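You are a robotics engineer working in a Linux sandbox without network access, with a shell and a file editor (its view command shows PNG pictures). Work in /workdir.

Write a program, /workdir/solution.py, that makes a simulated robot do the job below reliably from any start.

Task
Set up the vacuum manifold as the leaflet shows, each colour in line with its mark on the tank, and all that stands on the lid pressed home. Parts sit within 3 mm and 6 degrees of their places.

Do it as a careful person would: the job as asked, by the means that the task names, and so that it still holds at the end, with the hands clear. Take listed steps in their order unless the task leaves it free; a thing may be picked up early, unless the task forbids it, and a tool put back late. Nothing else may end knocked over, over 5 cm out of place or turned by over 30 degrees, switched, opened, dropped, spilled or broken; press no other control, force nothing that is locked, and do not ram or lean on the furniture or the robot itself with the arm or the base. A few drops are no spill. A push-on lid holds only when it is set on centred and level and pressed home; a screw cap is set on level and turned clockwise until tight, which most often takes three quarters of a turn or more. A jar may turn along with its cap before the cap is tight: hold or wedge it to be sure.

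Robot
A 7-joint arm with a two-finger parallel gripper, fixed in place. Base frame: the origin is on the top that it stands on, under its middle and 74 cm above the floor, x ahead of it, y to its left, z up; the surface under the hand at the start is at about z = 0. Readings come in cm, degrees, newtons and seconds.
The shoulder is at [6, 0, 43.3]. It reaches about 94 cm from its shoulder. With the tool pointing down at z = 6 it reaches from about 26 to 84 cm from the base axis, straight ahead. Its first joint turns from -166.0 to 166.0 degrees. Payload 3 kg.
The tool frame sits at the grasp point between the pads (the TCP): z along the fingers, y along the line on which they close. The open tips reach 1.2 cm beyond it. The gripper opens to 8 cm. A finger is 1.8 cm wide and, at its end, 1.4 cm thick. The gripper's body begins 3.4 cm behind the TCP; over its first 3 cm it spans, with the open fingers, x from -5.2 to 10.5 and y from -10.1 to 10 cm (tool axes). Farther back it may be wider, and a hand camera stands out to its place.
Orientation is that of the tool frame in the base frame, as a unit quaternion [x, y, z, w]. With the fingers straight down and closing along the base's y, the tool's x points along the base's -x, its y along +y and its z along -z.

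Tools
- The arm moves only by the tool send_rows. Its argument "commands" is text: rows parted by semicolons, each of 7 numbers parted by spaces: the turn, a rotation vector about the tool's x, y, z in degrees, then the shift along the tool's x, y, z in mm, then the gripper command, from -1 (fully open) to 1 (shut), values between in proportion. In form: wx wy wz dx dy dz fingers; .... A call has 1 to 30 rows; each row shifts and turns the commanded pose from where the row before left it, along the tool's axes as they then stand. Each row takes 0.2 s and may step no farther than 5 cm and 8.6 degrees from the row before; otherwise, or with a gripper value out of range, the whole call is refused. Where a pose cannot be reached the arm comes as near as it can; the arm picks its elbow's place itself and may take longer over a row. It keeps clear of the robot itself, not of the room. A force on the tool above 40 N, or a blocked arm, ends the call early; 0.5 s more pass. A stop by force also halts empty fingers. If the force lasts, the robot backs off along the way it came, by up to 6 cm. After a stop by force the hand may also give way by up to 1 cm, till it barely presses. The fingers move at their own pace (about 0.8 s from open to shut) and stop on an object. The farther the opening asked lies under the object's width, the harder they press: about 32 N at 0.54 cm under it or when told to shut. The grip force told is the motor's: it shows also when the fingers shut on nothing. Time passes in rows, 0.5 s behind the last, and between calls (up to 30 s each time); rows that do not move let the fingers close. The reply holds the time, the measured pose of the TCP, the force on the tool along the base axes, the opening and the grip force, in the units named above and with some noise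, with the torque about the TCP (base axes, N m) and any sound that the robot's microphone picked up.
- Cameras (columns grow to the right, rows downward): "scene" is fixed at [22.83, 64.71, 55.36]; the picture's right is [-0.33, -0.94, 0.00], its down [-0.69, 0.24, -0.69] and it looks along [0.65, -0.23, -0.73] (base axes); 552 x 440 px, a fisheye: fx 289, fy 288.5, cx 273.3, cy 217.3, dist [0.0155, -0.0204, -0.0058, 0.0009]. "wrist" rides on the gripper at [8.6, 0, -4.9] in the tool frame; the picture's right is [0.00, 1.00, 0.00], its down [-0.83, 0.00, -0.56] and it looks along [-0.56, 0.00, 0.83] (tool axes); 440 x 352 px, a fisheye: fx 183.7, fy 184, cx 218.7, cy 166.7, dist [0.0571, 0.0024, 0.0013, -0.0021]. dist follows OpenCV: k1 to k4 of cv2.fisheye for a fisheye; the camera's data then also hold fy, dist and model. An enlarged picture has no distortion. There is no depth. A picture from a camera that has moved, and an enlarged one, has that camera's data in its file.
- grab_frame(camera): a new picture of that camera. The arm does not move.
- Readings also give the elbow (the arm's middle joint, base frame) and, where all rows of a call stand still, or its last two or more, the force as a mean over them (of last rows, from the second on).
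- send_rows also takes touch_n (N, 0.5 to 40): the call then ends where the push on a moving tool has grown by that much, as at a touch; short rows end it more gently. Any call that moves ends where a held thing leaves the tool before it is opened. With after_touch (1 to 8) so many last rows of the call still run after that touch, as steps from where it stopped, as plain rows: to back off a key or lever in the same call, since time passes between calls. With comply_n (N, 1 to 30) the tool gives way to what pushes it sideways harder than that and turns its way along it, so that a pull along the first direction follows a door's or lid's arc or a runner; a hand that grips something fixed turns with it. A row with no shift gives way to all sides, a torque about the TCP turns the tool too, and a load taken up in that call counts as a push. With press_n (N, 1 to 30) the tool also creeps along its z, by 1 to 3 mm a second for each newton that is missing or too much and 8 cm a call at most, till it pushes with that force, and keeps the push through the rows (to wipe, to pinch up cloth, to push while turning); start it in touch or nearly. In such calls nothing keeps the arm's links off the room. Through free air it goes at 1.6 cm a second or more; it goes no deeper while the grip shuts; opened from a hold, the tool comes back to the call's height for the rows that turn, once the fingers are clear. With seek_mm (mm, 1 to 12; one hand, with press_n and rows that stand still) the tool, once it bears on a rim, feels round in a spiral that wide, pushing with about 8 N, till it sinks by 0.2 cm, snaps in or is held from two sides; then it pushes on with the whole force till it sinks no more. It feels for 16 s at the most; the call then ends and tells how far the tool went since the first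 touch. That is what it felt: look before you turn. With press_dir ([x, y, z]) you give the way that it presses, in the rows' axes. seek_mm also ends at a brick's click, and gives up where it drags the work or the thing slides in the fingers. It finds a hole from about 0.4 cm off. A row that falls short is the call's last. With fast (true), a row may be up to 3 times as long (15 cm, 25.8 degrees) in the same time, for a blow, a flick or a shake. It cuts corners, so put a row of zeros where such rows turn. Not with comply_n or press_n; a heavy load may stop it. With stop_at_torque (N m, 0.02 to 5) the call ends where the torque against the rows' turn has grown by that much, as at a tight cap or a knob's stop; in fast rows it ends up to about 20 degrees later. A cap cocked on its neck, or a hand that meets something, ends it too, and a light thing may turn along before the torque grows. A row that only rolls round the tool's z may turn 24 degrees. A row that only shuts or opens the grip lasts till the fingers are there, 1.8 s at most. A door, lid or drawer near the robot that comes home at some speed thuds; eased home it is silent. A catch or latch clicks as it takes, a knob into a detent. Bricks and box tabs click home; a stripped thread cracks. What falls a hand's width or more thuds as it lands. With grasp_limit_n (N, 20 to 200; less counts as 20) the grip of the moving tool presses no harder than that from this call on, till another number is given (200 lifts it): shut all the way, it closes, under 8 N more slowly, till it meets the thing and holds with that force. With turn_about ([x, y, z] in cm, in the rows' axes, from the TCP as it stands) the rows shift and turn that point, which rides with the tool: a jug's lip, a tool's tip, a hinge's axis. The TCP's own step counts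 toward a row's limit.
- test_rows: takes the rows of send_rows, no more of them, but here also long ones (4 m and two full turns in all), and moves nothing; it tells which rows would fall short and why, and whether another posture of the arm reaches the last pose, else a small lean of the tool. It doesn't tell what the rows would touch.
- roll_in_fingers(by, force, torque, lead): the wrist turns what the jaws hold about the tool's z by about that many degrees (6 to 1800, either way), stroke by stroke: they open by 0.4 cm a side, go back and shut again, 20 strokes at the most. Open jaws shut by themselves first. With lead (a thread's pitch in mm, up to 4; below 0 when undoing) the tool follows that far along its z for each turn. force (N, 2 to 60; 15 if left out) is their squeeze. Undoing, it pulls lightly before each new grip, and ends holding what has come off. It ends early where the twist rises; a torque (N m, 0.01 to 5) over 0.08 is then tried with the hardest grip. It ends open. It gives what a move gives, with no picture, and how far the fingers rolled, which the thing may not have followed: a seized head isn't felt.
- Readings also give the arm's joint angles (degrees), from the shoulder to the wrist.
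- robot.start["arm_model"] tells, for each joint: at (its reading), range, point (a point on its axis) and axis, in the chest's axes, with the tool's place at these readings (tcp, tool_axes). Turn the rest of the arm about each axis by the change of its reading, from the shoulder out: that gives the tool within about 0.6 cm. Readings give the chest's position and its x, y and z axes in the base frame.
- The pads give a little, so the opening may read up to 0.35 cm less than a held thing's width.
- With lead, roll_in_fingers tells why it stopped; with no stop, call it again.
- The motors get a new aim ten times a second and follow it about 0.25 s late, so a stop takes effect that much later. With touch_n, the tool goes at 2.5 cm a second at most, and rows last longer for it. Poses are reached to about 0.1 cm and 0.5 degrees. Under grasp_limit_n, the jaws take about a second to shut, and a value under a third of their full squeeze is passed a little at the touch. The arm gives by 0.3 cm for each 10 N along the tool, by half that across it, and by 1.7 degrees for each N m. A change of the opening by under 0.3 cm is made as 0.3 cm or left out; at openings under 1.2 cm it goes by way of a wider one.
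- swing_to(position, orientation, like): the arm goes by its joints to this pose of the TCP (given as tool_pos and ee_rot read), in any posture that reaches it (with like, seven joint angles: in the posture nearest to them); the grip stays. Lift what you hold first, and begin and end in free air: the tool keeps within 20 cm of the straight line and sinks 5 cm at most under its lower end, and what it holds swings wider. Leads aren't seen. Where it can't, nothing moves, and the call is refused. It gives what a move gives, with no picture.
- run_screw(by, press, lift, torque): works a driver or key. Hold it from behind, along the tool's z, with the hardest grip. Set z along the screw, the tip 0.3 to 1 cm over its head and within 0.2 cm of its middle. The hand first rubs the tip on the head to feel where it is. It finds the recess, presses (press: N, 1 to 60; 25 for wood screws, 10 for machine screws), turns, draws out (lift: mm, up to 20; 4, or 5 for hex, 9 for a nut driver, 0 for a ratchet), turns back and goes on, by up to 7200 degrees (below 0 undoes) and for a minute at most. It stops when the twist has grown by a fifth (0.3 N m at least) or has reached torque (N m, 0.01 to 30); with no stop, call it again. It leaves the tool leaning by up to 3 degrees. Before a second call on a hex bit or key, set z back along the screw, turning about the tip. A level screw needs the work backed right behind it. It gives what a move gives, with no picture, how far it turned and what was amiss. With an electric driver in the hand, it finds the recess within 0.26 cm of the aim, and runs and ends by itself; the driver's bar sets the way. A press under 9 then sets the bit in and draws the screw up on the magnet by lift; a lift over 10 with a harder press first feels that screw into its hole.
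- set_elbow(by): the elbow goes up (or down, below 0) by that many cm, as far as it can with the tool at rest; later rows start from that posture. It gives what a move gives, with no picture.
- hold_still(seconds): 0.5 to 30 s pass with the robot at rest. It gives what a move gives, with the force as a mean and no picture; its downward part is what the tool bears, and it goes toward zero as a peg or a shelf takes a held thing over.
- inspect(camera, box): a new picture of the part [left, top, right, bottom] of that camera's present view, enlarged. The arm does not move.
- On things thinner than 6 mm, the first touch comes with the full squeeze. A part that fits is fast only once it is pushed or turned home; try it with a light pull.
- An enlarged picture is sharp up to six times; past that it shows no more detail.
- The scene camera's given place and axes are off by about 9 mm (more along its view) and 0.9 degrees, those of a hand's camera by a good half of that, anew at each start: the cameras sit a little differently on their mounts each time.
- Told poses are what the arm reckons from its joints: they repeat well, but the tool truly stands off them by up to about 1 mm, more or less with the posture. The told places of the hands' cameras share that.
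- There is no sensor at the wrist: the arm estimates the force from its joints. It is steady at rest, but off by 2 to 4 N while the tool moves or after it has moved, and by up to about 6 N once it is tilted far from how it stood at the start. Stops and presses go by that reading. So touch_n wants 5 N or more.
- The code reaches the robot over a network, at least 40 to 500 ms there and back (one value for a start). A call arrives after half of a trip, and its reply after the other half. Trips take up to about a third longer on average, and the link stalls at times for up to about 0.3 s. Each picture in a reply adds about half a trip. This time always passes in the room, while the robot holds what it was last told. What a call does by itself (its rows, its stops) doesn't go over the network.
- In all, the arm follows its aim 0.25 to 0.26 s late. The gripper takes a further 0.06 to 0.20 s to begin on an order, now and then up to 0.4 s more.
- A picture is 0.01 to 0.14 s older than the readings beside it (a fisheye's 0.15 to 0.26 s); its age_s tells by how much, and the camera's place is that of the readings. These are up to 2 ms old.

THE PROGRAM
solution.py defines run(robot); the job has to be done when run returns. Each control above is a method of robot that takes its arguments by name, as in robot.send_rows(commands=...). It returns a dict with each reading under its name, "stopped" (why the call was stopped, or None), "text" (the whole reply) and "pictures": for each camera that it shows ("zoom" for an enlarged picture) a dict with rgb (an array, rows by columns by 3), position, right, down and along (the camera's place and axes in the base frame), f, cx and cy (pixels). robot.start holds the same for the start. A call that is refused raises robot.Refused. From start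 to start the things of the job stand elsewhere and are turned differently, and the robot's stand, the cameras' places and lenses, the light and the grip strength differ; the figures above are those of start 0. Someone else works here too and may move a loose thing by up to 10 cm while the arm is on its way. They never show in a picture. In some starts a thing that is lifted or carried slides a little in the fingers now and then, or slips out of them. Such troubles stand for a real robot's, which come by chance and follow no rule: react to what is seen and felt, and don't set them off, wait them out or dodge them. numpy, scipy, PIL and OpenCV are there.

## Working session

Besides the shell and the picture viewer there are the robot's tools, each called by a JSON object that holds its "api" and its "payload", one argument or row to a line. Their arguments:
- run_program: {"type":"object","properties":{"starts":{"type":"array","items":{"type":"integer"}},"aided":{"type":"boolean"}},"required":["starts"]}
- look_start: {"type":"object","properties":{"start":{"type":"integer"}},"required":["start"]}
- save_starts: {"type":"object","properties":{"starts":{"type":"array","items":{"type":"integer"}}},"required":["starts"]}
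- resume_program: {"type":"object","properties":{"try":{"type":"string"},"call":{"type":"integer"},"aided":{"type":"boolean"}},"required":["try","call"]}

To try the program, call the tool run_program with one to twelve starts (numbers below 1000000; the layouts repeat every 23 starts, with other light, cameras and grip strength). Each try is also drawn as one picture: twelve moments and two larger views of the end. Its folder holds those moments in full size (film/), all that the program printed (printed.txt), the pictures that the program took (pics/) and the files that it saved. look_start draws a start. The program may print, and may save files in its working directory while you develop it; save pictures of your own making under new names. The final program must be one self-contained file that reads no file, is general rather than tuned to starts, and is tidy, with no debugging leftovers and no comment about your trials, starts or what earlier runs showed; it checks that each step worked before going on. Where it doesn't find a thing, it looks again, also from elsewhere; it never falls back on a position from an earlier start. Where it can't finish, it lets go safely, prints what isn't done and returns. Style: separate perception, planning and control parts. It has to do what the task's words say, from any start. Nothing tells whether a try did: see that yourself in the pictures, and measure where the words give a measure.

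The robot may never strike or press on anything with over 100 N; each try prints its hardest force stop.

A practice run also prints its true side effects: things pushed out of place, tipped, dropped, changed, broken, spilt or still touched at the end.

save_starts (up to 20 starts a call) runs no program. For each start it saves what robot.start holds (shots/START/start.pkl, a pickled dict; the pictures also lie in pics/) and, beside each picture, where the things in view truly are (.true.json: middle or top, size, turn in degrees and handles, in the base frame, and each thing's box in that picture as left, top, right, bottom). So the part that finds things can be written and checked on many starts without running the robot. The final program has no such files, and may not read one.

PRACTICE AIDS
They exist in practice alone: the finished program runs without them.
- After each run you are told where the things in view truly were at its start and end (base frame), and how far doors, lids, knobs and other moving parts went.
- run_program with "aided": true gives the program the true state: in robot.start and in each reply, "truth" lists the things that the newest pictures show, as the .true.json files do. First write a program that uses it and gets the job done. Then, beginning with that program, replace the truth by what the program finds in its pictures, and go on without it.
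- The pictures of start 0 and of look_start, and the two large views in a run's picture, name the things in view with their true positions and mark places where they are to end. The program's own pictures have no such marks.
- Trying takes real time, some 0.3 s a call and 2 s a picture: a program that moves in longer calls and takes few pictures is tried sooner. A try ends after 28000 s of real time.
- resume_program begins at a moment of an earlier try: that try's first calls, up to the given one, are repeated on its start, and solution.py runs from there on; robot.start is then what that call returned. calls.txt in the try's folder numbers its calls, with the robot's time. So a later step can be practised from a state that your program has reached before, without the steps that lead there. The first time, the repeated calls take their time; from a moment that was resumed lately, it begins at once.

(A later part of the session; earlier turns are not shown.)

View /workdir/v/a.png

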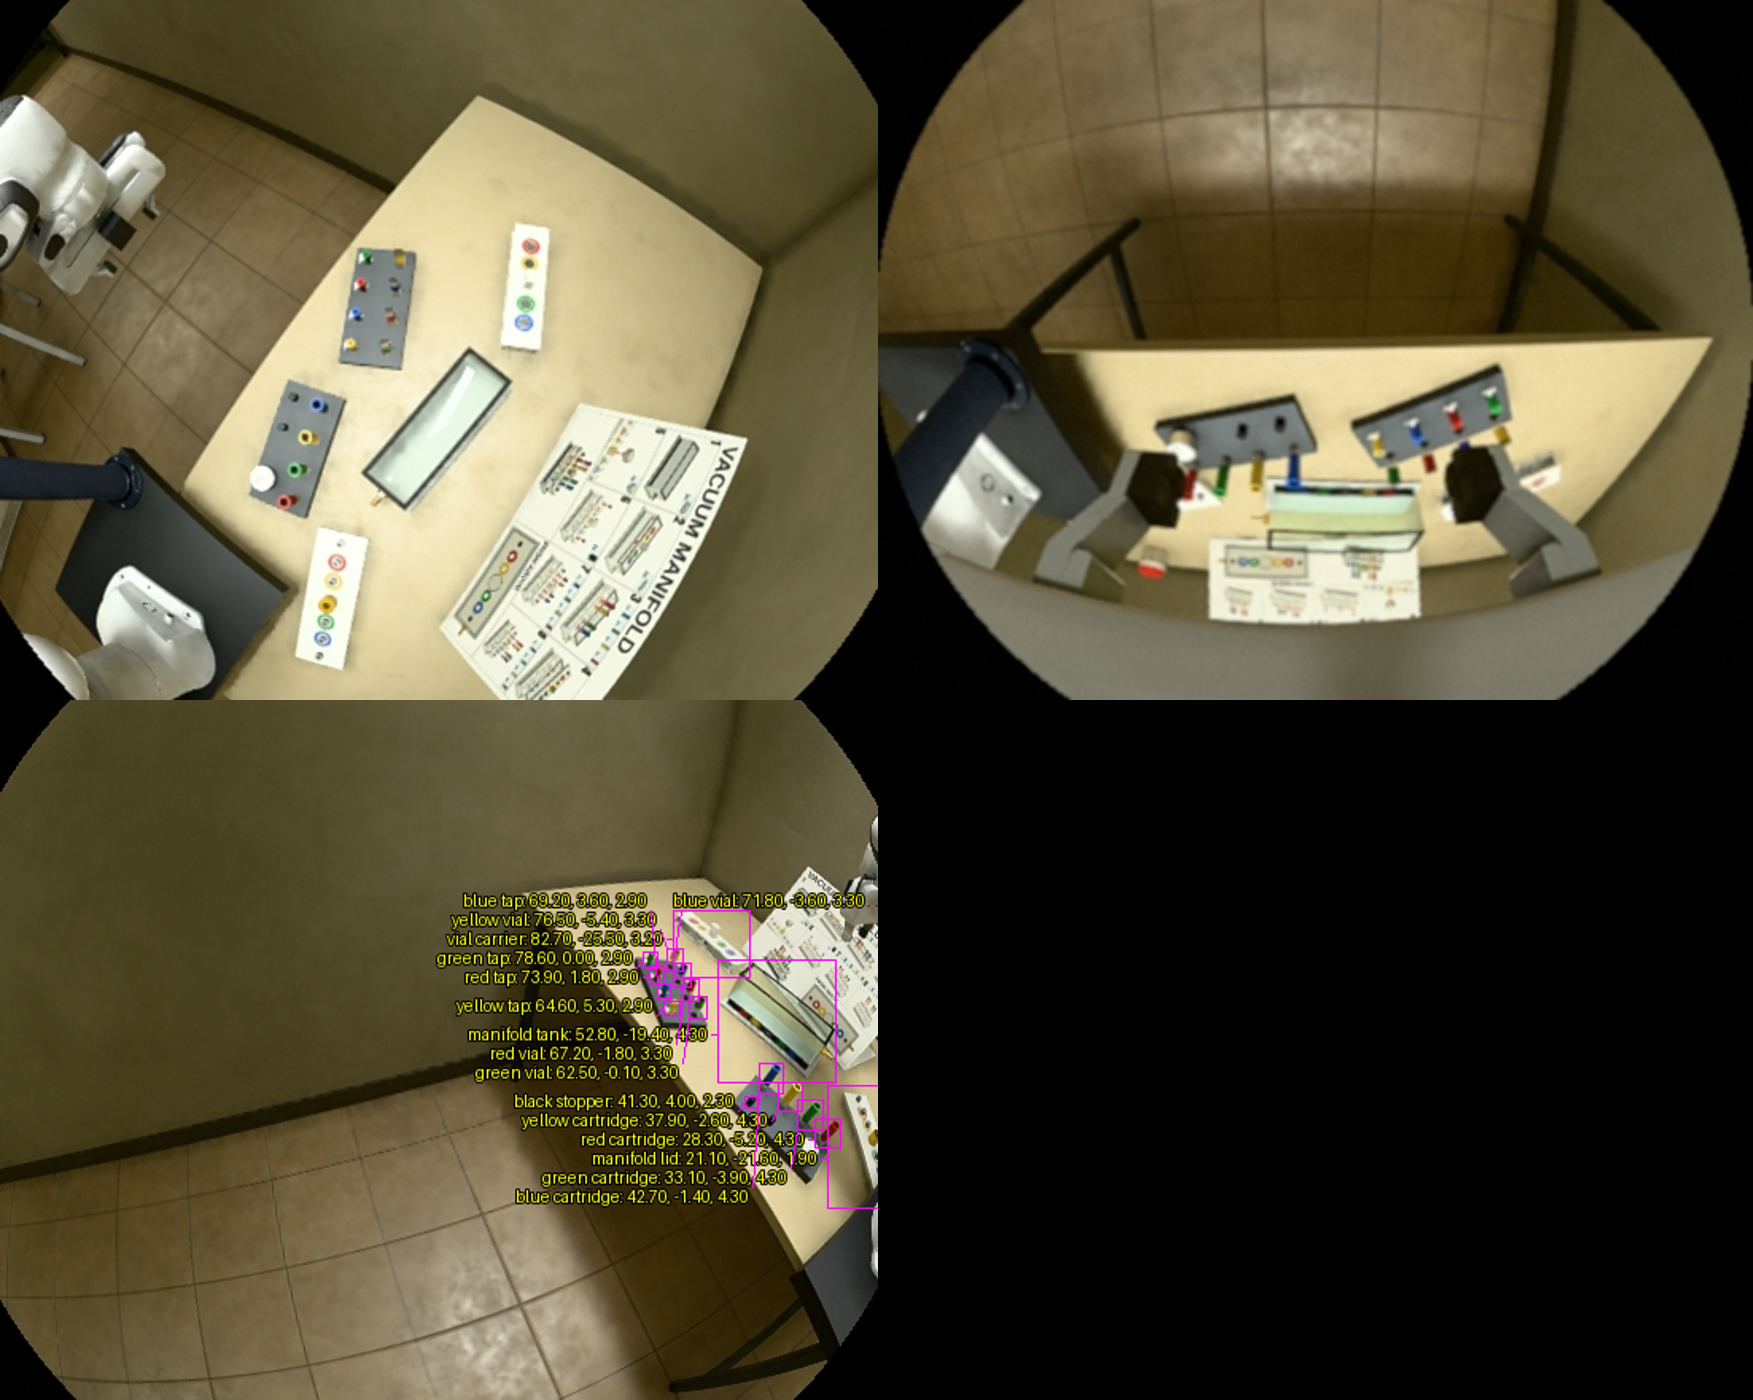

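```bash
cd /workdir; wc -l src/*.py; cat src/a_base.py src/b_models.py
```

```text
  169 src/a_base.py
  359 src/b_models.py
  297 src/c_percept.py
  284 src/d_plan.py
  149 src/e_control.py
  575 src/f_job.py
 1833 total
"""Sets up the vacuum manifold as its leaflet shows.

The carrier goes into the tank, the vials into the carrier and the lid onto the tank; then
the gauge, the stoppers, the taps and the cartridges are pressed home on the lid.

Lengths are in cm. A pose is a 4 x 4 matrix. The frame of the tank, the carrier and the lid
has x towards the blue end and y away from the side that bears the tank's colour marks.
"""
import heapq
import itertools
from collections import namedtuple

import cv2
import numpy as np
from scipy.spatial.transform import Rotation


class Trouble(Exception):
    """A step did not work; it may be tried again."""


class Dropped(Trouble):
    """The fingers no longer hold what they held."""


class Lost(Trouble):
    """A thing is not where it was last seen."""

    def __init__(self, thing):
        super().__init__(f"the {thing.name} is not where it was")
        self.thing = thing


class Stuck(Exception):
    """The job cannot be carried on."""


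# ======================================================================================
# Geometry
# ======================================================================================

SHOULDER = np.array([6.0, 0.0])


def shift(x=0.0, y=0.0, z=0.0, yaw=0.0):
    """An upright pose; yaw is in degrees."""
    c, s = np.cos(np.radians(yaw)), np.sin(np.radians(yaw))
    return np.array([[c, -s, 0, x], [s, c, 0, y], [0, 0, 1, z], [0, 0, 0, 1.0]])


def nudge(step):
    """The pose made of a shift and a rotation vector in degrees."""
    pose = shift(*step[:3])
    pose[:3, :3] = cv2.Rodrigues(np.radians(np.asarray(step[3:6], float)))[0]
    return pose


def step_between(start, end):
    """The shift and the rotation vector that lead from one pose to another, in its axes."""
    between = invert(start) @ end
    turn = Rotation.from_matrix(between[:3, :3]).as_rotvec(degrees=True)
    return np.r_[between[:3, 3], turn]


def invert(pose):
    return np.linalg.inv(pose)


def apply(pose, points):
    return np.asarray(points, float) @ pose[:3, :3].T + pose[:3, 3]


def raised(pose, by):
    return shift(z=by) @ pose


def at_height(pose, z):
    return raised(pose, z - pose[2, 3])


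def wrapped(angle, middle=0.0):
    return (angle - middle + 180) % 360 - 180 + middle


def yaw_of(pose):
    return np.degrees(np.arctan2(pose[1, 0], pose[0, 0]))


def tilt_of(pose):
    return np.degrees(np.arccos(np.clip(pose[2, 2], -1, 1)))


def hand_pose(point, heading, lean=0.0):
    """The tool at a point, its camera facing the heading, its fingers leaning that way."""
    return shift(*point, heading) @ nudge([0, 0, 0, 0, 180 - lean, 0])


def heading_of(hand):
    return np.degrees(np.arctan2(-hand[0, 1], hand[1, 1]))


def to_polar(hand):
    """Radius and azimuth about the shoulder, height, the wrist's twist and the lean."""
    x, y = hand[:2, 3] - SHOULDER
    azimuth, heading = np.degrees(np.arctan2(y, x)), heading_of(hand)
    fingers = (shift(yaw=-heading) @ hand)[:3, 2]
    return np.array([np.hypot(x, y), azimuth, hand[2, 3], wrapped(azimuth - heading, -45),
                     np.degrees(np.arctan2(fingers[0], -fingers[2]))])


def from_polar(radius, azimuth, z, twist=0.0, lean=0.0):
    x, y = SHOULDER + radius * shift(yaw=azimuth)[:2, 0]
    return hand_pose([x, y, z], azimuth - twist, lean)


class Block:
    """A box or a post that the hand must keep off. Unless it is clear it blocks the view."""

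    def __init__(self, pose, half, rounding=0.0, clear=False):
        self.pose, self.half = pose, np.asarray(half, float)
        self.rounding, self.clear = rounding, clear

    @classmethod
    def box(cls, x, y, half_x, half_y, bottom, top, rounding=0.0):
        return cls(shift(x, y, (bottom + top) / 2), [half_x, half_y, (top - bottom) / 2], rounding)

    @classmethod
    def post(cls, x, y, radius, bottom, top):
        return cls.box(x, y, radius, radius, bottom, top, radius)

    def placed(self, pose):
        return Block(pose @ self.pose, self.half, self.rounding, self.clear)

    def corners(self):
        return apply(self.pose, np.array(list(itertools.product((-1, 1), repeat=3))) * self.half)

    def skin(self, spacing):
        """Points on the block's faces."""
        lines = [np.linspace(-h, h, int(np.ceil(2 * h / spacing)) + 1) for h in self.half]
        grid = np.stack(np.meshgrid(*lines), -1).reshape(-1, 3)
        grid = grid[np.isclose(np.abs(grid), self.half).any(1)]
        if self.rounding:
            reach = np.linalg.norm(grid[:, :2], axis=1, keepdims=True)
            grid[:, :2] *= self.rounding / np.maximum(reach, self.rounding)
        return apply(self.pose, grid)

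    def distance(self, points):
        """How far each point lies outside the block."""
        local = self.pose[:3, :3].T @ (points - self.pose[:3, 3]).T
        x, y, z = np.maximum(np.abs(local) - self.half[:, None]
                             + [[self.rounding], [self.rounding], [0]], 0)
        return np.sqrt(np.maximum(np.sqrt(x * x + y * y) - self.rounding, 0) ** 2 + z * z)

    def hides(self, points, eye):
        """Which points the block hides from an eye; those on its own faces stay visible."""
        local, half = invert(self.pose), self.half - 0.1
        points = apply(local, points)
        ray = apply(local, eye) - points + 1e-9
        first, second = (-half - points) / ray, (half - points) / ray
        enter, leave = np.minimum(first, second).max(1), np.maximum(first, second).min(1)
        if self.rounding:
            square = (ray[:, :2] ** 2).sum(1)
            middle = -(points[:, :2] * ray[:, :2]).sum(1) / square
            chord = middle ** 2 + (half[0] ** 2 - (points[:, :2] ** 2).sum(1)) / square
            chord = np.sqrt(np.maximum(chord, 0))
            enter, leave = np.maximum(enter, middle - chord), np.minimum(leave, middle + chord)
        return np.maximum(enter, 0) < np.minimum(leave, 1)


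# ======================================================================================
# Models: the measures of the kit and of the robot, and the edges that a camera sees
# ======================================================================================

TONES = {name: np.array(weights, float) for name, weights in dict(
    red=(1, -1, 0), yellow=(.5, .5, -1), green=(-1, 1, 0), blue=(-1, 0, 1),
    white=(0, 0, 1), light=(.4, .4, .2), dark=(-.4, -.4, -.2), any=(0, 0, 0)).items()}
HUES = dict(red=2, yellow=48, green=130, blue=215)
STATIONS = dict(red=-6.8, yellow=-3.6, green=3.6, blue=6.8)
END_PORTS = (-10.0, 10.0)
TRAY_COLUMNS, TRAY_ROW, TRAY_TOP = (-7.5, -2.5, 2.5, 7.5), 2.75, 1.8
TANK_FLOOR, TANK_RIM, MARK_HEIGHT = 1.2, 8.6, 1.65
CARRIER_FLOOR, CARRIER_TOP, CARRIER_WIDTH = 0.4, 3.2, 5.9
LID_SPIGOT, LID_TOP, PORT_TOP, SOCKET_TOP = 0.6, 1.8, 2.7, 3.8

# height: from foot to top; entry: how deep the foot goes into its seat; grip: the height
# of the TCP over the foot; lean_rise: what it grows by for each degree that the hand leans;
# width: between the pads; slack: how far short of home it may stand under a light push;
# snaps: it is a push fit; keyed: its turn matters.
Kind = namedtuple("Kind", "name height entry grip lean_rise width slack snaps keyed")
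CARRIER = Kind("carrier", 6.4, TANK_RIM - TANK_FLOOR, 6.2, 0.005, 1.3, 0.45, False, True)
VIAL = Kind("vial", 5.8, CARRIER_TOP - CARRIER_FLOOR, 5.8, 0.02, 1.6, 0.45, False, False)
LID = Kind("lid", SOCKET_TOP, LID_SPIGOT, 3.3, 0.01, 2.44, 0.18, False, True)
GAUGE = Kind("gauge", 3.7, 1.1, 3.2, 0.0, 3.95, 0.4, True, True)
STOPPER = Kind("stopper", 2.5, 0.8, 2.3, 0.01, 1.26, 0.3, True, False)
TAP = Kind("tap", 3.8, 0.8, 3.65, 0.01, 1.26, 0.3, True, True)
CARTRIDGE = Kind("cartridge", 6.6, 0.8, 5.5, 0.0, 1.56, 0.35, True, False)
COLOURED_BANDS = {VIAL: (4.0, 5.4), TAP: (2.4, 3.7), CARTRIDGE: (3.2, 6.2)}
# The sections of a part from its foot up: top, radius and tone (None: the part's colour).
PROFILES = {VIAL: [(3.6, 0.8, "any"), (5.62, 0.81, None)],
            STOPPER: [(0.8, 0.2, "white"), (2.5, 0.63, "dark")],
            TAP: [(0.8, 0.2, "white"), (3.8, 0.63, None)],
            CARTRIDGE: [(0.8, 0.2, "white"), (2.62, 0.78, "white"), (6.65, 0.78, None)]}

SHOULDER_HEIGHT, ARM_LENGTHS, ELBOW_OFFSET = 43.3, (31.6, 38.4), 8.25
WRIST_OFFSET, HAND_LENGTH, FINGER_TIP, CAMERA_OFFSET = 8.8, 20.7, 1.2, 8.6
JOINT_RANGES = np.array([[-160, 160], [-96, 96], [-160, 160], [36, 172.5], [-120, 120],
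                         [-30, 175], [-204, 114]])
STAND_PLATE = Block.box(-2.6, 4.3, 17.4, 17.4, 6.7, 10.0)
STAND = [STAND_PLATE, Block.post(0, 0, 11.0, 0, 6.7), Block.post(*SHOULDER, 8.5, 10.0, 50.0)]
HAND_BODY = [Block.box(0, 0, 2.1, 10.3, -11.5, -3.4), Block.box(-4.2, 0, 1.1, 2.0, -8.8, -4.4),
             Block(nudge([9.45, 0, -6.6, 0, -34, 0]), [1.7, 2.0, 1.3])]
WRIST = Block.post(0, 0, 5.2, -26.0, -11.5)
BEHIND_TANK = Block.box(-3, 26, 21, 10, 0, 27)  # where the leaflet stands, in the tank's frame


def finger_blocks(opening):
    """The pads and the slanting shanks of the two fingers, in the tool frame."""
    blocks = []
    for side in (-1, 1):
        blocks.append(Block.box(0, side * (opening / 2 + 0.73), 0.9, 0.73, -0.7, 1.2))
        blocks.append(Block(nudge([0, side * (opening / 2 + 1.8), -1.7, side * 33, 0, 0]),
                            [1.05, 0.35, 1.25]))
    return blocks


Samples = namedtuple("Samples", "points tangents outward tones")


class Outline:
    """Points on a thing's edges. Each has a tone that is stronger inside than outside."""

    def __init__(self):
        self.rows = np.zeros((0, 5, 3))
        self.tubes = []

    def _add(self, points, tangents, outward, tone, facing):
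        columns = np.broadcast_arrays(points, tangents, outward, tone, facing)
        self.rows = np.concatenate([self.rows, np.stack(columns, 1)])
        return self

    @staticmethod
    def _circle(x, y, z, radius, count):
        angles = np.arange(count) * 2 * np.pi / count
        radial = np.c_[np.cos(angles), np.sin(angles), np.zeros(count)]
        return [x, y, z] + radius * radial, np.cross([0, 0, 1], radial), radial

    def disc(self, x, y, z, radius, tone, count=24, far_only=False):
        """The border of a level disc."""
        points, tangents, radial = self._circle(x, y, z, radius, count)
        return self._add(points, tangents, radial, tone, [0, 0, 0.2] - radial * far_only)

    def hem(self, z, radius, tone, way, count=40):
        """The lower (way -1) or upper (way 1) border of a band round the z axis."""
        points, tangents, radial = self._circle(0, 0, z, radius, count)
        return self._add(points, tangents, [0, 0, way], tone, radial)

    def line(self, start, end, outward, tone, count, facing=(0, 0, 0)):
        start, end = np.array(start, float), np.array(end, float)
        points = np.linspace(start, end, count + 2)[1:-1]
        return self._add(points, (end - start) / np.linalg.norm(end - start), outward, tone, facing)

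    def rectangle(self, half_x, half_y, z, tone, facing=0, counts=(22, 12)):
        """The border of a level plate; facing 1 keeps its near sides, -1 its far sides."""
        for side in (-1, 1):
            across, along = np.array([0, side, 0]), np.array([side, 0, 0])
            self.line([-half_x, side * half_y, z], [half_x, side * half_y, z], across, tone,
                      counts[0], facing * across)
            self.line([side * half_x, -half_y, z], [side * half_x, half_y, z], along, tone,
                      counts[1], facing * along)
        return self

    def tube(self, bottom, top, radius, tone, count=8):
        """The two flanks of a cylinder round the z axis."""
        self.tubes.append((np.eye(4), np.linspace(bottom, top, count + 2)[1:-1], radius, tone))
        return self

    def join(self, other, pose):
        rows = other.rows.copy()
        rows[:, 0] = apply(pose, rows[:, 0])
        rows[:, [1, 2, 4]] = rows[:, [1, 2, 4]] @ pose[:3, :3].T
        self.rows = np.concatenate([self.rows, rows])
        self.tubes += [(pose @ tube[0],) + tube[1:] for tube in other.tubes]
        return self

    def rims(self):
        """The outline without the flanks of its cylinders."""
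        outline = Outline()
        outline.rows = self.rows
        return outline

    def seen_from(self, eye):
        """The samples that face an eye, given in the thing's frame."""
        sight = eye - self.rows[:, 0]
        sight /= np.linalg.norm(sight, axis=1, keepdims=True)
        grazing = np.where(np.abs(self.rows[:, 2, 2]) > 0.5, 0.2, 0.0)
        rows = [self.rows[(self.rows[:, 4] * sight).sum(1) >= grazing, :4]]
        for pose, heights, radius, tone in self.tubes:
            x, y, _ = apply(invert(pose), eye)
            if np.hypot(x, y) < 3 * radius:
                continue
            for side in (-1, 1):
                angle = np.arctan2(y, x) + side * np.arccos(radius / np.hypot(x, y))
                outward = pose[:3, :3] @ [np.cos(angle), np.sin(angle), 0]
                points = pose[:3, 3] + radius * outward + np.outer(heights, pose[:3, 2])
                rows.append(np.stack(np.broadcast_arrays(points, pose[:3, 2], outward, tone), 1))
        return Samples(*np.concatenate(rows).transpose(1, 0, 2))


class Thing:
    """Something on the bench. It stands by itself, or at a seat on its holder."""

    def __init__(self, name, outline, blocks, level, kind=None, colour=None):
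        self.name, self.outline, self.own_blocks, self.level = name, outline, blocks, level
        self.kind, self.colour = kind, colour
        self.holder, self.seat, self.toppled = None, None, False
        self.small = kind not in (None, CARRIER, LID)

    @property
    def pose(self):
        if self.holder is None or self.seat is None:
            return self.seat
        return self.holder.pose @ self.seat

    def put(self, pose, holder=None):
        self.holder = holder
        self.seat = pose if holder is None or pose is None else invert(holder.pose) @ pose

    def seen_at(self, pose):
        """Notes a new place; whatever bears the thing has moved along with it."""
        if self.holder is None:
            self.seat = pose
        else:
            self.holder.seen_at(pose @ invert(self.seat))

    def root(self):
        """What stands on the bench and bears the thing."""
        return self if self.holder is None else self.holder.root()

    def landmark(self):
        """The large thing that shows best where this one stands: itself or what bears it."""
        return self.holder and self.holder.landmark() if self.small else self

    def depth(self):
        """How far the thing has to rise to come free of what holds it."""
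        return 0.0 if self.holder is None else self.holder.level - self.seat[2, 3]

    def blocks(self, pose=None):
        pose = self.pose if pose is None else pose
        return [] if pose is None else [block.placed(pose) for block in self.own_blocks]

    def corners(self, pose=None):
        return np.concatenate([block.corners() for block in self.blocks(pose)])


def make_tank():
    outline = Outline().rectangle(11.7, 4.0, TANK_RIM, TONES["dark"])
    outline.rectangle(11.0, 3.3, TANK_RIM, TONES["light"])
    blocks = [Block.box(0, 0, 12.5, 5.0, 0, 0.8), Block.box(13.1, 0, 1.5, 0.8, 5.0, 7.0)]
    for side in (-1, 1):
        blocks.append(Block.box(0, side * 3.65, 11.7, 0.35, TANK_RIM - 0.6, TANK_RIM))
        blocks.append(Block.box(side * 11.35, 0, 0.35, 4.0, TANK_RIM - 0.6, TANK_RIM))
        for wall in (Block.box(0, side * 3.65, 11.7, 0.35, 0.8, TANK_RIM - 0.6),
                     Block.box(side * 11.35, 0, 0.35, 4.0, 0.8, TANK_RIM - 0.6)):
            blocks.append(Block(wall.pose, wall.half, clear=True))
    return Thing("tank", outline, blocks, TANK_RIM)


def colour_rings(z, outer, inner):
    outline = Outline()
    for colour, x in STATIONS.items():
        outline.disc(x, 0, z, outer, TONES[colour]).disc(x, 0, z, inner, -TONES[colour], 18)
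    return outline


def make_carrier():
    outline = colour_rings(CARRIER_TOP, 1.5, 0.95)
    outline.rectangle(10.8, 2.9, CARRIER_TOP, TONES["white"], -1, (14, 6))
    blocks = [Block.box(0, 0, 10.8, 3.1, 0, CARRIER_TOP),
              Block.box(0, 0, 1.1, 0.65, CARRIER_TOP, CARRIER.height)]
    return Thing("carrier", outline, blocks, CARRIER_TOP, CARRIER)


def make_lid():
    outline = colour_rings(LID_TOP, 1.42, 0.87)
    outline.rectangle(11.7, 3.98, LID_TOP, TONES["white"], -1, (14, 6))
    blocks = [Block.box(0, 0, 11.7, 4.0, 0, LID_TOP), Block.post(0, 0, 1.22, LID_TOP, SOCKET_TOP)]
    for x in (*STATIONS.values(), *END_PORTS):
        outline.disc(x, 0, PORT_TOP - 0.08, 0.21, TONES["dark"], 8)
        blocks.append(Block.post(x, 0, 0.55, LID_TOP, PORT_TOP - 0.03))
    return Thing("lid", outline, blocks, LID_TOP, LID)


def make_part(kind, colour=None):
    """A small part, in a frame at its foot."""
    outline, tone = Outline(), TONES.get(colour)
    if kind is VIAL:
        outline.tube(3.6, 5.6, 0.81, tone).hem(3.6, 0.81, tone, -1).hem(5.62, 0.81, tone, 1)
        outline.disc(0, 0, 5.8, 0.8, TONES["any"], 24, True)
        blocks = [Block.post(0, 0, 0.8, 0, 5.8)]
    elif kind is TAP:
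        outline.tube(0.8, 1.5, 0.63, tone, 4).tube(2.4, 3.8, 0.63, tone, 6)
        outline.hem(0.8, 0.63, tone, -1).disc(0, 0, 3.8, 0.63, tone, 24, True)
        outline.disc(0, 0, 3.72, 0.21, -tone, 10)
        blocks = [Block.post(0, 0, 0.63, 0.8, 3.8), Block.box(0, -0.35, 0.35, 1.2, 1.5, 2.2),
                  Block.box(0, -1.35, 0.8, 0.15, 1.55, 2.15)]
    elif kind is CARTRIDGE:
        outline.tube(2.8, 6.0, 0.78, tone, 12).hem(2.65, 0.78, tone, -1)
        outline.disc(0, 0, 6.65, 0.635, -tone).disc(0, 0, 6.65, 1.0, tone, 24, True)
        blocks = [Block.post(0, 0, 0.78, 0.8, 6.4), Block.post(0, 0, 1.0, 6.4, 6.65)]
    elif kind is STOPPER:
        outline.tube(1.0, 2.4, 0.63, TONES["dark"]).hem(0.95, 0.63, TONES["dark"], -1)
        outline.disc(0, 0, 2.55, 0.63, TONES["dark"], 24, True)
        blocks = [Block.post(0, 0, 0.63, 0.8, 2.5)]
    else:
        outline.disc(0, 0, 3.8, 1.84, TONES["white"], 32).hem(2.05, 1.97, TONES["any"], -1)
        outline.disc(0, 0, 3.8, 1.9, TONES["any"], 32, True)
        blocks = [Block.post(0, 0, 2.0, 2.0, 3.75), Block.post(0, 0, 0.6, 1.1, 2.0)]
    name = kind.name if colour is None else f"{colour} {kind.name}"
    return Thing(name, outline, blocks, kind.height, kind, colour)


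# A way in which a part may come to rest on a level top. Its outline and the part's pose are
# given in an upright frame on that top; level is the height at which most edges lie.
Posture = namedtuple("Posture", "outline level part_pose")


def postures(part):
    """How a part may be found after a fall: on its foot, or lying along x."""
    kind, side, bottom = part.kind, Outline(), 0.0
    standing = Posture(part.outline, part.outline.rows[:, 0, 2].mean(), np.eye(4))
    for top, radius, tone in PROFILES.get(kind, []):
        tone, count = TONES[tone or part.colour], int(30 * radius)
        side.tube(bottom, top, radius, tone, int(4 * (top - bottom)))
        side.hem(bottom, radius, tone, -1, count).hem(top, radius, tone, 1, count)
        bottom = top
    on_side = nudge([-kind.height / 2, 0, kind.width / 2, 0, 90, 0])
    lying = Posture(Outline().join(side, on_side), kind.width / 2, on_side)
    return [standing] * (kind in (VIAL, GAUGE)) + [lying] * (kind in PROFILES)


def lever_outline():
    """A tap's lever from above: the handle and the barrel that bears it."""
    tone, z = TONES["any"], 1.95
    outline = Outline().line([-0.8, -1.37, z], [0.8, -1.37, z], [0, -1, 0], tone, 12)
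    for side in (-1, 1):
        outline.line([side * 0.4, -1.1, z], [side * 0.8, -1.1, z], [0, 1, 0], tone, 4)
        outline.line([side * 0.8, -1.37, z], [side * 0.8, -1.1, z], [side, 0, 0], tone, 2)
        outline.line([side * 0.36, -1.1, 1.85], [side * 0.36, -0.7, 1.85], [side, 0, 0], tone, 3)
    return outline


def needle_outline():
    """The red needle on the gauge's dial."""
    needle = Outline()
    for side in (-1, 1):
        y = side * 0.05
        needle.line([0.1, y, 3.8], [1.3, y, 3.8], [0, side, 0], TONES["red"], 12)
    return Outline().join(needle, shift(yaw=-45))


POINTERS = {TAP: lever_outline(), GAUGE: needle_outline()}


def close_outline(thing):
    """A thing's outline with the faint edges that show only when it is in the hand."""
    outline, tone = Outline().join(thing.outline, np.eye(4)), TONES["any"]
    if thing.kind is TAP:
        outline.hem(3.8, 0.63, tone, 1, 32)
    elif thing.kind is CARTRIDGE:
        outline.hem(6.5, 0.98, tone, -1, 32).hem(6.65, 0.98, tone, 1, 32)
        outline.disc(0, 0, 6.65, 0.98, tone, 32, True)
    return outline


def make_tray():
    outline = Outline().rectangle(10.0, 5.0, TRAY_TOP, TONES["dark"], -1, (26, 16))
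    return Thing("tray", outline, [Block.box(0, 0, 10.0, 5.0, 0, TRAY_TOP)], TRAY_TOP)


def tray_row(side, depth, columns=TRAY_COLUMNS):
    return [shift(x, side * TRAY_ROW, TRAY_TOP - depth) for x in columns]


TRAY_PLANS = {
    "vial tray": {VIAL: tray_row(1, 1.4), TAP: tray_row(-1, TAP.entry)},
    "cartridge tray": {CARTRIDGE: tray_row(1, CARTRIDGE.entry),
                       STOPPER: tray_row(-1, STOPPER.entry, TRAY_COLUMNS[:2]),
                       GAUGE: tray_row(-1, GAUGE.entry, [6.0])},
}


class Bench:
    """All that is known of the things and of their places."""

    def __init__(self):
        self.forget()

    def forget(self):
        self.tank, self.carrier, self.lid = make_tank(), make_carrier(), make_lid()
        self.things = [self.tank, self.carrier, self.lid]

    def parts(self, kind, colour=None):
        return [thing for thing in self.things if thing.kind is kind and thing.colour == colour]

    def family(self, thing):
        """The thing and all that it bears."""
        borne = [self.family(other) for other in self.things if other.holder is thing]
        return sum(borne, [thing])

    def held(self):
        return [thing for thing in self.things
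                if thing.holder is not None and not isinstance(thing.holder, Thing)]

    def blocks(self, without=()):
        """The blocks of all that stands, the robot's own stand among it."""
        without = [*without, *self.held()]
        return STAND + [block for thing in self.things if thing not in without
                        for block in thing.blocks()]

    def outline(self, thing):
        """The edges of the thing and of all that sits on it without play, in its frame."""
        outline = Outline().join(thing.outline, np.eye(4))
        for other in self.things:
            if other.holder is thing and thing not in (self.tank, self.carrier):
                outline.join(self.outline(other), other.seat)
        return outline
```

```bash
cd /workdir; cat src/d_plan.py src/e_control.py
```

```text
# ======================================================================================
# Planning
# ======================================================================================

HIGHWAY, SWING_HEIGHT = 27.0, 36.0
EASY_RADII = (40.0, 64.0)
CARRIER_REACH = 80.5
OPENING_TO_TAKE, OPENING_TO_LEAVE = 1.2, 0.55
# Where a small part feels for its seat: along the pads, where they don't centre it.
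PROBES = (0.0, 0.17, -0.17, 0.34, -0.34)


def joints_for(hand):
    """The joint angles for a pose with the elbow straight above the reach, or None."""
    twists = np.radians(np.arange(JOINT_RANGES[6, 0], JOINT_RANGES[6, 1], 1.0))
    fingers = hand[:3, 2]
    offsets = np.outer(np.sin(twists), hand[:3, 1]) - np.outer(np.cos(twists), hand[:3, 0])
    x, y, z = (hand[:3, 3] - HAND_LENGTH * fingers - WRIST_OFFSET * offsets
               - [*SHOULDER, SHOULDER_HEIGHT]).T
    upper, lower = np.hypot(ARM_LENGTHS, ELBOW_OFFSET)
    kinks = np.arctan2(ELBOW_OFFSET, ARM_LENGTHS)
    bend = np.arccos(np.clip((x * x + y * y + z * z - upper ** 2 - lower ** 2)
                             / (2 * upper * lower), -1, 1))
    azimuth, elbow = np.arctan2(y, x), bend + kinks.sum()
    shoulder = (np.arctan2(np.hypot(x, y), z) - kinks[0]
                - np.arctan2(lower * np.sin(bend), upper + lower * np.cos(bend)))
    pitch = shoulder + elbow
    forearm = np.c_[np.sin(pitch) * np.cos(azimuth), np.sin(pitch) * np.sin(azimuth), np.cos(pitch)]
    across, hinge = np.c_[-np.sin(azimuth), np.cos(azimuth), 0 * x], np.cross(offsets, fingers)
    roll = np.arctan2((np.cross(across, hinge) * forearm).sum(1), (across * hinge).sum(1))
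    wrist = np.arctan2((forearm * offsets).sum(1), forearm @ fingers)
    joints = np.degrees(np.c_[azimuth, shoulder, 0 * x, elbow, roll, wrist, twists])
    square = np.diff(np.sign((forearm * hinge).sum(1)), append=np.nan)
    joints = joints[(np.abs(square) > 0)
                    & ((joints > JOINT_RANGES[:, 0]) & (joints < JOINT_RANGES[:, 1])).all(1)]
    return joints[np.abs(joints[:, 4]).argmin()] if len(joints) else None


def reachable(hand):
    return joints_for(hand) is not None


def hand_skin(opening, load=()):
    """Points on the surface of the hand and of its load's blocks, in the tool frame."""
    return np.concatenate([block.skin(1.0) for block in HAND_BODY]
                          + [block.skin(0.4) for block in finger_blocks(opening)]
                          + [block.skin(0.7) for block in load])


def clearance(points, obstacles):
    """The least distance of the points from the obstacles and the table, up to 2 cm."""
    points = np.asfortranarray(points)
    low, high = points.min(0), points.max(0)
    least = min(2.0, low[2])
    for block in obstacles:
        centre = block.pose[:3, 3]
        if np.linalg.norm(centre - np.clip(centre, low, high)) < np.linalg.norm(block.half) + least:
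            least = min(least, block.distance(points).min())
    return least


def route(start, goal):
    """Poses from a high pose to where the arm has room to turn, and from there to the goal."""
    stops = [to_polar(pose) for pose in (start, start, goal, goal)]
    if np.abs(stops[0] - stops[3])[[1, 3, 4]].max() < 15:
        stops[1:3] = [stops[0]] * 2
    else:
        for stop in stops[1:3]:
            stop[0] = np.clip(stop[0], *EASY_RADII)
    legs = []
    for first, second in itertools.pairwise(stops):
        count = int(np.ceil(np.linalg.norm((second - first) / [4, 3.5, 4, 8, 8]) - 0.01))
        legs.append([from_polar(*stop) for stop in np.linspace(first, second, count + 1)[1:]])
    return legs[0], (legs[1] + legs[2])[:-1] + [goal]


def straightened(poses):
    """The poses without those that lie on the straight way between their neighbours."""
    kept = poses[:1]
    for pose, after in itertools.pairwise(poses[1:]):
        part, whole = step_between(kept[-1], pose), step_between(kept[-1], after)
        share = np.clip(part @ whole / (whole @ whole + 1e-12), 0, 1)
        if np.linalg.norm(part - share * whole) > 0.01:
            kept.append(pose)
    return kept + poses[-1:]


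def overhang(points):
    """How far the points reach in under the plate of the robot's stand."""
    x, y, z = apply(invert(STAND_PLATE.pose), points).T
    depth = np.minimum(STAND_PLATE.half[0] - np.abs(x), STAND_PLATE.half[1] - np.abs(y)) + 0.7
    return depth[z < 0].max(initial=0.0)


def way_up(hand, skin, obstacles, first_rise):
    """Poses up to the highway, sidestepping what hangs over the hand or what it holds."""
    start = raised(hand, first_rise)
    if not reachable(start):
        return None
    frontier = [(0, 0, (0, 0, 0, 0), [start], clearance(apply(start, skin), obstacles))]
    seen = set()
    moves = [(0, 0, 1, 0), (1, 0, 0, 0), (0, 1, 0, 0), (0, -1, 0, 0), (0, 0, 0, 1),
             (0, 0, 0, -1), (-1, 0, 0, 0)]
    radius, azimuth, z, twist, lean = to_polar(start)
    rest = invert(from_polar(radius, azimuth, z, twist, lean)) @ start
    while frontier and len(seen) < 400:
        _, sidesteps, cell, poses, room = heapq.heappop(frontier)
        if cell in seen:
            continue
        seen.add(cell)
        if any(cell):
            outward, sideways, up, turn = cell
            pose = from_polar(radius + 1.5 * outward, azimuth + 86 * sideways / radius,
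                              min(z + 2 * up, HIGHWAY), twist + 8 * turn, lean) @ rest
            needed, room = min(0.7, room - 0.05), clearance(apply(pose, skin), obstacles)
            if room < max(needed, 0.1) or not reachable(pose):
                continue
            poses = poses + [pose]
        if poses[-1][2, 3] > HIGHWAY - 0.01:
            return poses
        to_go = 2 * overhang(apply(poses[-1], skin)) + 1e-6 * len(seen)
        for move in moves:
            after, cost = tuple(np.add(cell, move)), sidesteps + 1 - move[2]
            heapq.heappush(frontier, (cost + to_go - 1.5 * after[2], cost, after, poses, room))
    return None


def awkwardness(hand, heading, skin, obstacles):
    """The cost of a hand pose: askew, twisted or cramped. It is infinite where it can't be."""
    joints = joints_for(hand)
    room = 0 if joints is None else clearance(apply(hand, skin), obstacles)
    if room < 0.1:
        return np.inf
    folded = max(0.0, joints[3] - 162) + max(0.0, -10 - joints[5])
    return (0.05 * abs(wrapped(2 * heading)) + 0.02 * abs(joints[6]) + 0.05 * abs(joints[4])
            + folded + 60 * max(0.0, 0.7 - room))


def is_slanted(hand):
    """Whether the fingers are nearer to level than to pointing down."""
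    return bool(tilt_of(hand) < 135)


def view_from(hand):
    """The pose on the highway from which the camera sees where the hand is to go."""
    return at_height(hand @ shift(z=-8 * is_slanted(hand)), HIGHWAY)


def grips(thing):
    """The leans at which a thing can be held, each with its headings and the TCP's place."""
    kind = thing.kind
    if not thing.toppled:
        headings = range(0, 360, 180 if kind is CARRIER else 15)
        return [(lean, headings, [0, 0, kind.grip + abs(lean) * kind.lean_rise])
                for lean in range(-40, 29, 4)]
    options = []
    for lean, back in itertools.product(range(-100, 101, 5), (0.4, kind.height / 3)):
        sin, cos = np.abs(shift(yaw=lean)[1, :2])
        over_axis = FINGER_TIP * sin + 0.9 * cos + 0.2 - kind.width / 2
        if abs(lean) > 45 and kind.height - back > 2.0 + (kind is TAP):
            options.append((lean, [180 * (lean < 0)], [-over_axis, 0, kind.height - back]))
    return options


# hand: the tool's pose in the thing's frame; way_in: from the highway down to the grasp;
# way_out: from the grasp up to the highway.
Grasp = namedtuple("Grasp", "hand way_in way_out")


class Planner:
    """Chooses grasps, and ways to and from them, that the arm reaches and that are free."""

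    def __init__(self, bench):
        self.bench = bench

    def way_out(self, hand, opening):
        """Poses from wherever the hand is up to the highway, with what it holds."""
        load = [block for thing in self.bench.held() for block in thing.blocks(thing.seat)]
        return (way_up(hand, hand_skin(opening, load), self.bench.blocks(), 1.0)
                or [at_height(hand, HIGHWAY)])

    def placing(self, thing, in_thing, target, keyed):
        """What it costs to bring a thing held so to the target, and the target's best turn."""
        skin = hand_skin(thing.kind.width + OPENING_TO_LEAVE, [WRIST] * is_slanted(in_thing))
        obstacles = [*self.bench.blocks(self.bench.family(thing)),
                     BEHIND_TANK.placed(self.bench.tank.pose)]
        options = []
        for heading in ([heading_of(in_thing)] if keyed else range(0, 360, 15)):
            turned = target @ shift(yaw=heading - heading_of(in_thing))
            hand = turned @ in_thing
            if reachable(at_height(hand, HIGHWAY)) and reachable(view_from(hand)):
                options.append((awkwardness(hand, heading, skin, obstacles), turned))
        return min(options, key=lambda option: option[0], default=(np.inf, None))

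    @staticmethod
    def keyings(kind):
        """A thing that can be turned on its seat may, if need be, be set down askew."""
        return (True, False) if kind in POINTERS else (kind.keyed,)

    def place(self, thing, target):
        """The target, turned so that the hand can bring the thing that it holds to it."""
        for keyed in self.keyings(thing.kind):
            cost, turned = self.placing(thing, invert(thing.seat), target, keyed)
            if cost < np.inf:
                return turned
        raise Stuck(f"the {thing.name} cannot be brought to its place")

    def holds(self, thing, target, keyed):
        """The tool's poses in the thing's frame that suit its place and the target, best first."""
        kind, skin = thing.kind, hand_skin(thing.kind.width + OPENING_TO_TAKE)
        others = self.bench.blocks(self.bench.family(thing))
        options = []
        for lean, headings, point in grips(thing):
            to_place = None
            for heading in headings:
                in_thing = hand_pose(point, heading, lean)
                cost = abs(lean) + awkwardness(thing.pose @ in_thing, heading, skin, others)
                if cost < np.inf and (keyed or to_place is None):
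                    to_place = self.placing(thing, in_thing, target, keyed)[0]
                if cost < np.inf and to_place < np.inf:
                    options.append((cost + to_place, in_thing))
        return [in_thing for _, in_thing in sorted(options, key=lambda option: option[0])]

    def grasp(self, thing, target):
        """The most upright grasp that takes the thing from its place and to the target."""
        kind, others = thing.kind, self.bench.blocks(self.bench.family(thing))
        for keyed in self.keyings(kind):
            for in_thing in self.holds(thing, target, keyed)[:40]:
                hand = thing.pose @ in_thing
                way_in = way_up(hand, hand_skin(kind.width + OPENING_TO_TAKE),
                                others + thing.blocks(), kind.height - kind.grip + 2)
                way_out = way_in and way_up(
                    hand, hand_skin(kind.width, thing.blocks(invert(in_thing))), others,
                    thing.depth() + 0.8)
                if way_out:
                    return Grasp(in_thing, way_in[::-1] + [hand], way_out)
        raise Stuck(f"there is no free way to the {thing.name}")

    def haul(self, carrier):
        """Poses to grip a far carrier by its near end, and to leave it within easy reach."""
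        others, skin = self.bench.blocks([carrier]), hand_skin(8.0)
        body = np.concatenate([block.skin(1.0) for block in carrier.own_blocks])
        outward = shift(yaw=to_polar(carrier.pose)[1])
        moves = sorted(itertools.product(range(-2, -15, -1), range(-9, 10, 3), [0]),
                       key=np.linalg.norm)
        grips = [hand_pose([x, 0, CARRIER_TOP], heading, lean) for lean, x, heading
                 in itertools.product((0, -14, 14, -28, 28), (-9, 9, -6, 6), (0, 180))]
        for move in moves:
            moved = shift(*apply(outward, move)) @ carrier.pose
            if to_polar(moved)[0] > CARRIER_REACH or clearance(
                    apply(raised(moved, 2), body), others) < 1.0:
                continue
            for hands in ([carrier.pose @ grip, moved @ grip] for grip in grips):
                if all(awkwardness(hand, 0, skin, others) < 15
                       and reachable(at_height(hand, HIGHWAY)) for hand in hands):
                    return hands
        raise Stuck("the carrier is out of reach")

    def upright(self, thing, height, opening, turn=0.0):
        """The hand on a seated thing's axis, in its frame, with room to turn by an angle."""
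        def cost(heading):
            return sum(awkwardness(thing.pose @ hand_pose([0, 0, height], end), end + askew,
                                   skin, others) for end in (heading, heading + turn))

        skin, askew = hand_skin(opening), yaw_of(thing.seat)
        others = self.bench.blocks(self.bench.family(thing))
        heading = min(np.arange(0, 360, 15) - turn / 2 - askew, key=cost)
        if cost(heading) == np.inf:
            raise Stuck(f"the hand has no room over the {thing.name}")
        return hand_pose([0, 0, height], heading)


def overhead(point, heading, back=0.0):
    """A pose on the highway, turned to about that heading, its camera so far behind a point."""
    radius, azimuth = to_polar(shift(*point))[:2]
    to_middle = shift(yaw=azimuth)[:2, 0] * np.sign(np.mean(EASY_RADII) - radius)
    for turn, by in sorted(itertools.product(range(-180, 180, 20), (0, 3, 6, 9, 12)),
                           key=lambda option: abs(option[0]) + 8 * option[1]):
        pose = hand_pose([*point[:2] + by * to_middle, HIGHWAY], heading + turn)
        if reachable(pose @ shift(x=back - CAMERA_OFFSET)):
            return pose @ shift(x=back - CAMERA_OFFSET)
    raise Trouble("the camera cannot be brought over the place")


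# ======================================================================================
# Control
# ======================================================================================

class Arm:
    """Moves the tool and the fingers, and keeps their latest readings."""

    def __init__(self, robot):
        self.robot = robot
        self.fingers = -1.0
        self.gripped = None
        self.snaps = self.knocks = 0
        self._note(robot.start)
        self.aim = self.pose

    def _note(self, reply):
        self.pose = shift(*reply["tool_pos"])
        self.pose[:3, :3] = Rotation.from_quat(reply["ee_rot"]).as_matrix()
        self.opening, self.joints = reply["opening"], reply["joint angles"]
        self.listen(reply)

    def listen(self, reply):
        """Counts the push fits that snap home, less those that pop out again."""
        for line in reply["text"].splitlines():
            if line.startswith("heard"):
                self.snaps += line.count("snap") - line.count("pop")

    def _send(self, steps, **options):
        """Runs steps of the tool; tells why they were stopped, if they were."""
        stopped = None
        for first in range(0, len(steps), 30):
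            rows = [[*step[3:], *(10 * step[:3]), self.fingers] for step in steps[first:first + 30]]
            reply = self.robot.send_rows(
                commands=";".join(" ".join(f"{x:.4f}" for x in row) for row in rows), **options)
            self._note(reply)
            stopped = reply["stopped"]
            if stopped:
                break
        if stopped or not steps[-1].any():
            self.aim = self.pose
        self._check_grip()
        return stopped

    def _check_grip(self):
        if self.gripped and self.opening < self.gripped - 0.45:
            self.gripped = None
            raise Dropped("it slipped out of the fingers")

    def _knocked(self, why):
        """The arm has met something unforeseen; it is not sent against it time and again."""
        self.knocks += 1
        raise (Trouble if self.knocks < 3 else Stuck)(f"the arm was {why.partition(';')[0]}")

    def follow(self, poses, stride=4.5, touch=None, rest=0, ease_in=False):
        """Goes through the poses, then rests for some rows. False if it touched on the way."""
        chain = [self.aim]
        for last, pose in itertools.pairwise(straightened([self.aim, *poses])):
            whole = step_between(last, pose)
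            count = int(np.ceil(max(np.linalg.norm(whole[:3]) / stride,
                                    np.linalg.norm(whole[3:]) / 8.3, 1e-3)))
            shares = np.arange(1, count + 1) / count
            if ease_in and len(chain) == 1:
                shares = np.r_[0.15 / count, 0.45 / count, shares]
            chain += [last @ nudge(whole * share) for share in shares]
        steps, last = [step_between(*pair) for pair in itertools.pairwise(chain)], chain[-1]
        self.aim = last
        stopped = self._send(steps + [np.zeros(6)] * rest, **({"touch_n": touch} if touch else {}))
        if stopped and not touch:
            self._knocked(stopped)
        if not stopped and np.linalg.norm((last - self.pose)[:3, 3]) > 0.7:
            self.aim = self.pose
            raise Trouble("the arm fell short of its aim")
        return not stopped

    def travel(self, way, goals):
        """Goes up the way, high over the bench to the first goal, and on through the others."""
        to_room, onward = route(way[-1] if way else self.aim, goals[0])
        if way or to_room:
            self.follow(way + to_room)
        cramped = (is_slanted(self.aim) or is_slanted(goals[0])) and not all(map(reachable, onward))
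        if cramped or abs(self.joints[2]) > 15 and not self.swing(self.aim):
            height = max(SWING_HEIGHT, goals[0][2, 3])
            self.follow([at_height(self.aim, height)])
            if self.swing(at_height(goals[0], height)):
                onward = goals[:1]
        self.follow([*onward, *goals[1:]], rest=4)

    def swing(self, pose):
        """Goes to a pose by the joints, the elbow straight above the reach; False if it can't."""
        joints = joints_for(pose)
        if joints is None:
            return False
        try:
            reply = self.robot.swing_to(
                position=pose[:3, 3].tolist(), like=joints.tolist(),
                orientation=Rotation.from_matrix(pose[:3, :3]).as_quat().tolist())
        except self.robot.Refused:
            return False
        self._note(reply)
        self.aim = self.pose
        self._check_grip()
        if reply["stopped"]:
            self._knocked(reply["stopped"])
        return True

    def set_fingers(self, opening):
        """Has the fingers go to an opening during the next move."""
        self.gripped = None
        self.fingers = float(np.clip(1 - opening / 4, -1, 1))

    def open_to(self, opening):
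        self.set_fingers(opening)
        self._send([np.zeros(6)])

    def grip(self, width):
        """Shuts the fingers; True if they hold something of that width."""
        self.open_to(0)
        if -0.4 < self.opening - width < 0.25:
            self.gripped = self.opening
        return self.gripped is not None

    def press(self, force, rows):
        """Pushes straight down; the aim slants inward because the arm yields outward."""
        way = shift(yaw=to_polar(self.aim)[1])[:3, :3] @ [-0.22, 0, -1]
        self._send([np.zeros(6)] * rows, press_n=force,
                   press_dir=(way @ self.aim[:3, :3]).tolist())

    def press_home(self, snaps):
        """Presses ever harder, then eases off; True once so many snaps have been counted."""
        for force in (20, 26, 30):
            self.press(force, 6)
            if self.snaps >= snaps:
                break
        self.press(2, 5)
        return self.snaps >= snaps


class Pilot:
    """Takes the hand from place to place by way of the highway."""

    def __init__(self, arm, planner):
        self.arm, self.planner = arm, planner

    def go_to(self, *goals):
        """Goes up from wherever the hand is, over to a high pose, and on through others."""
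        low = self.arm.aim[2, 3] < HIGHWAY - 1
        self.arm.travel(self.planner.way_out(self.arm.aim, self.arm.opening) if low else [], goals)
```

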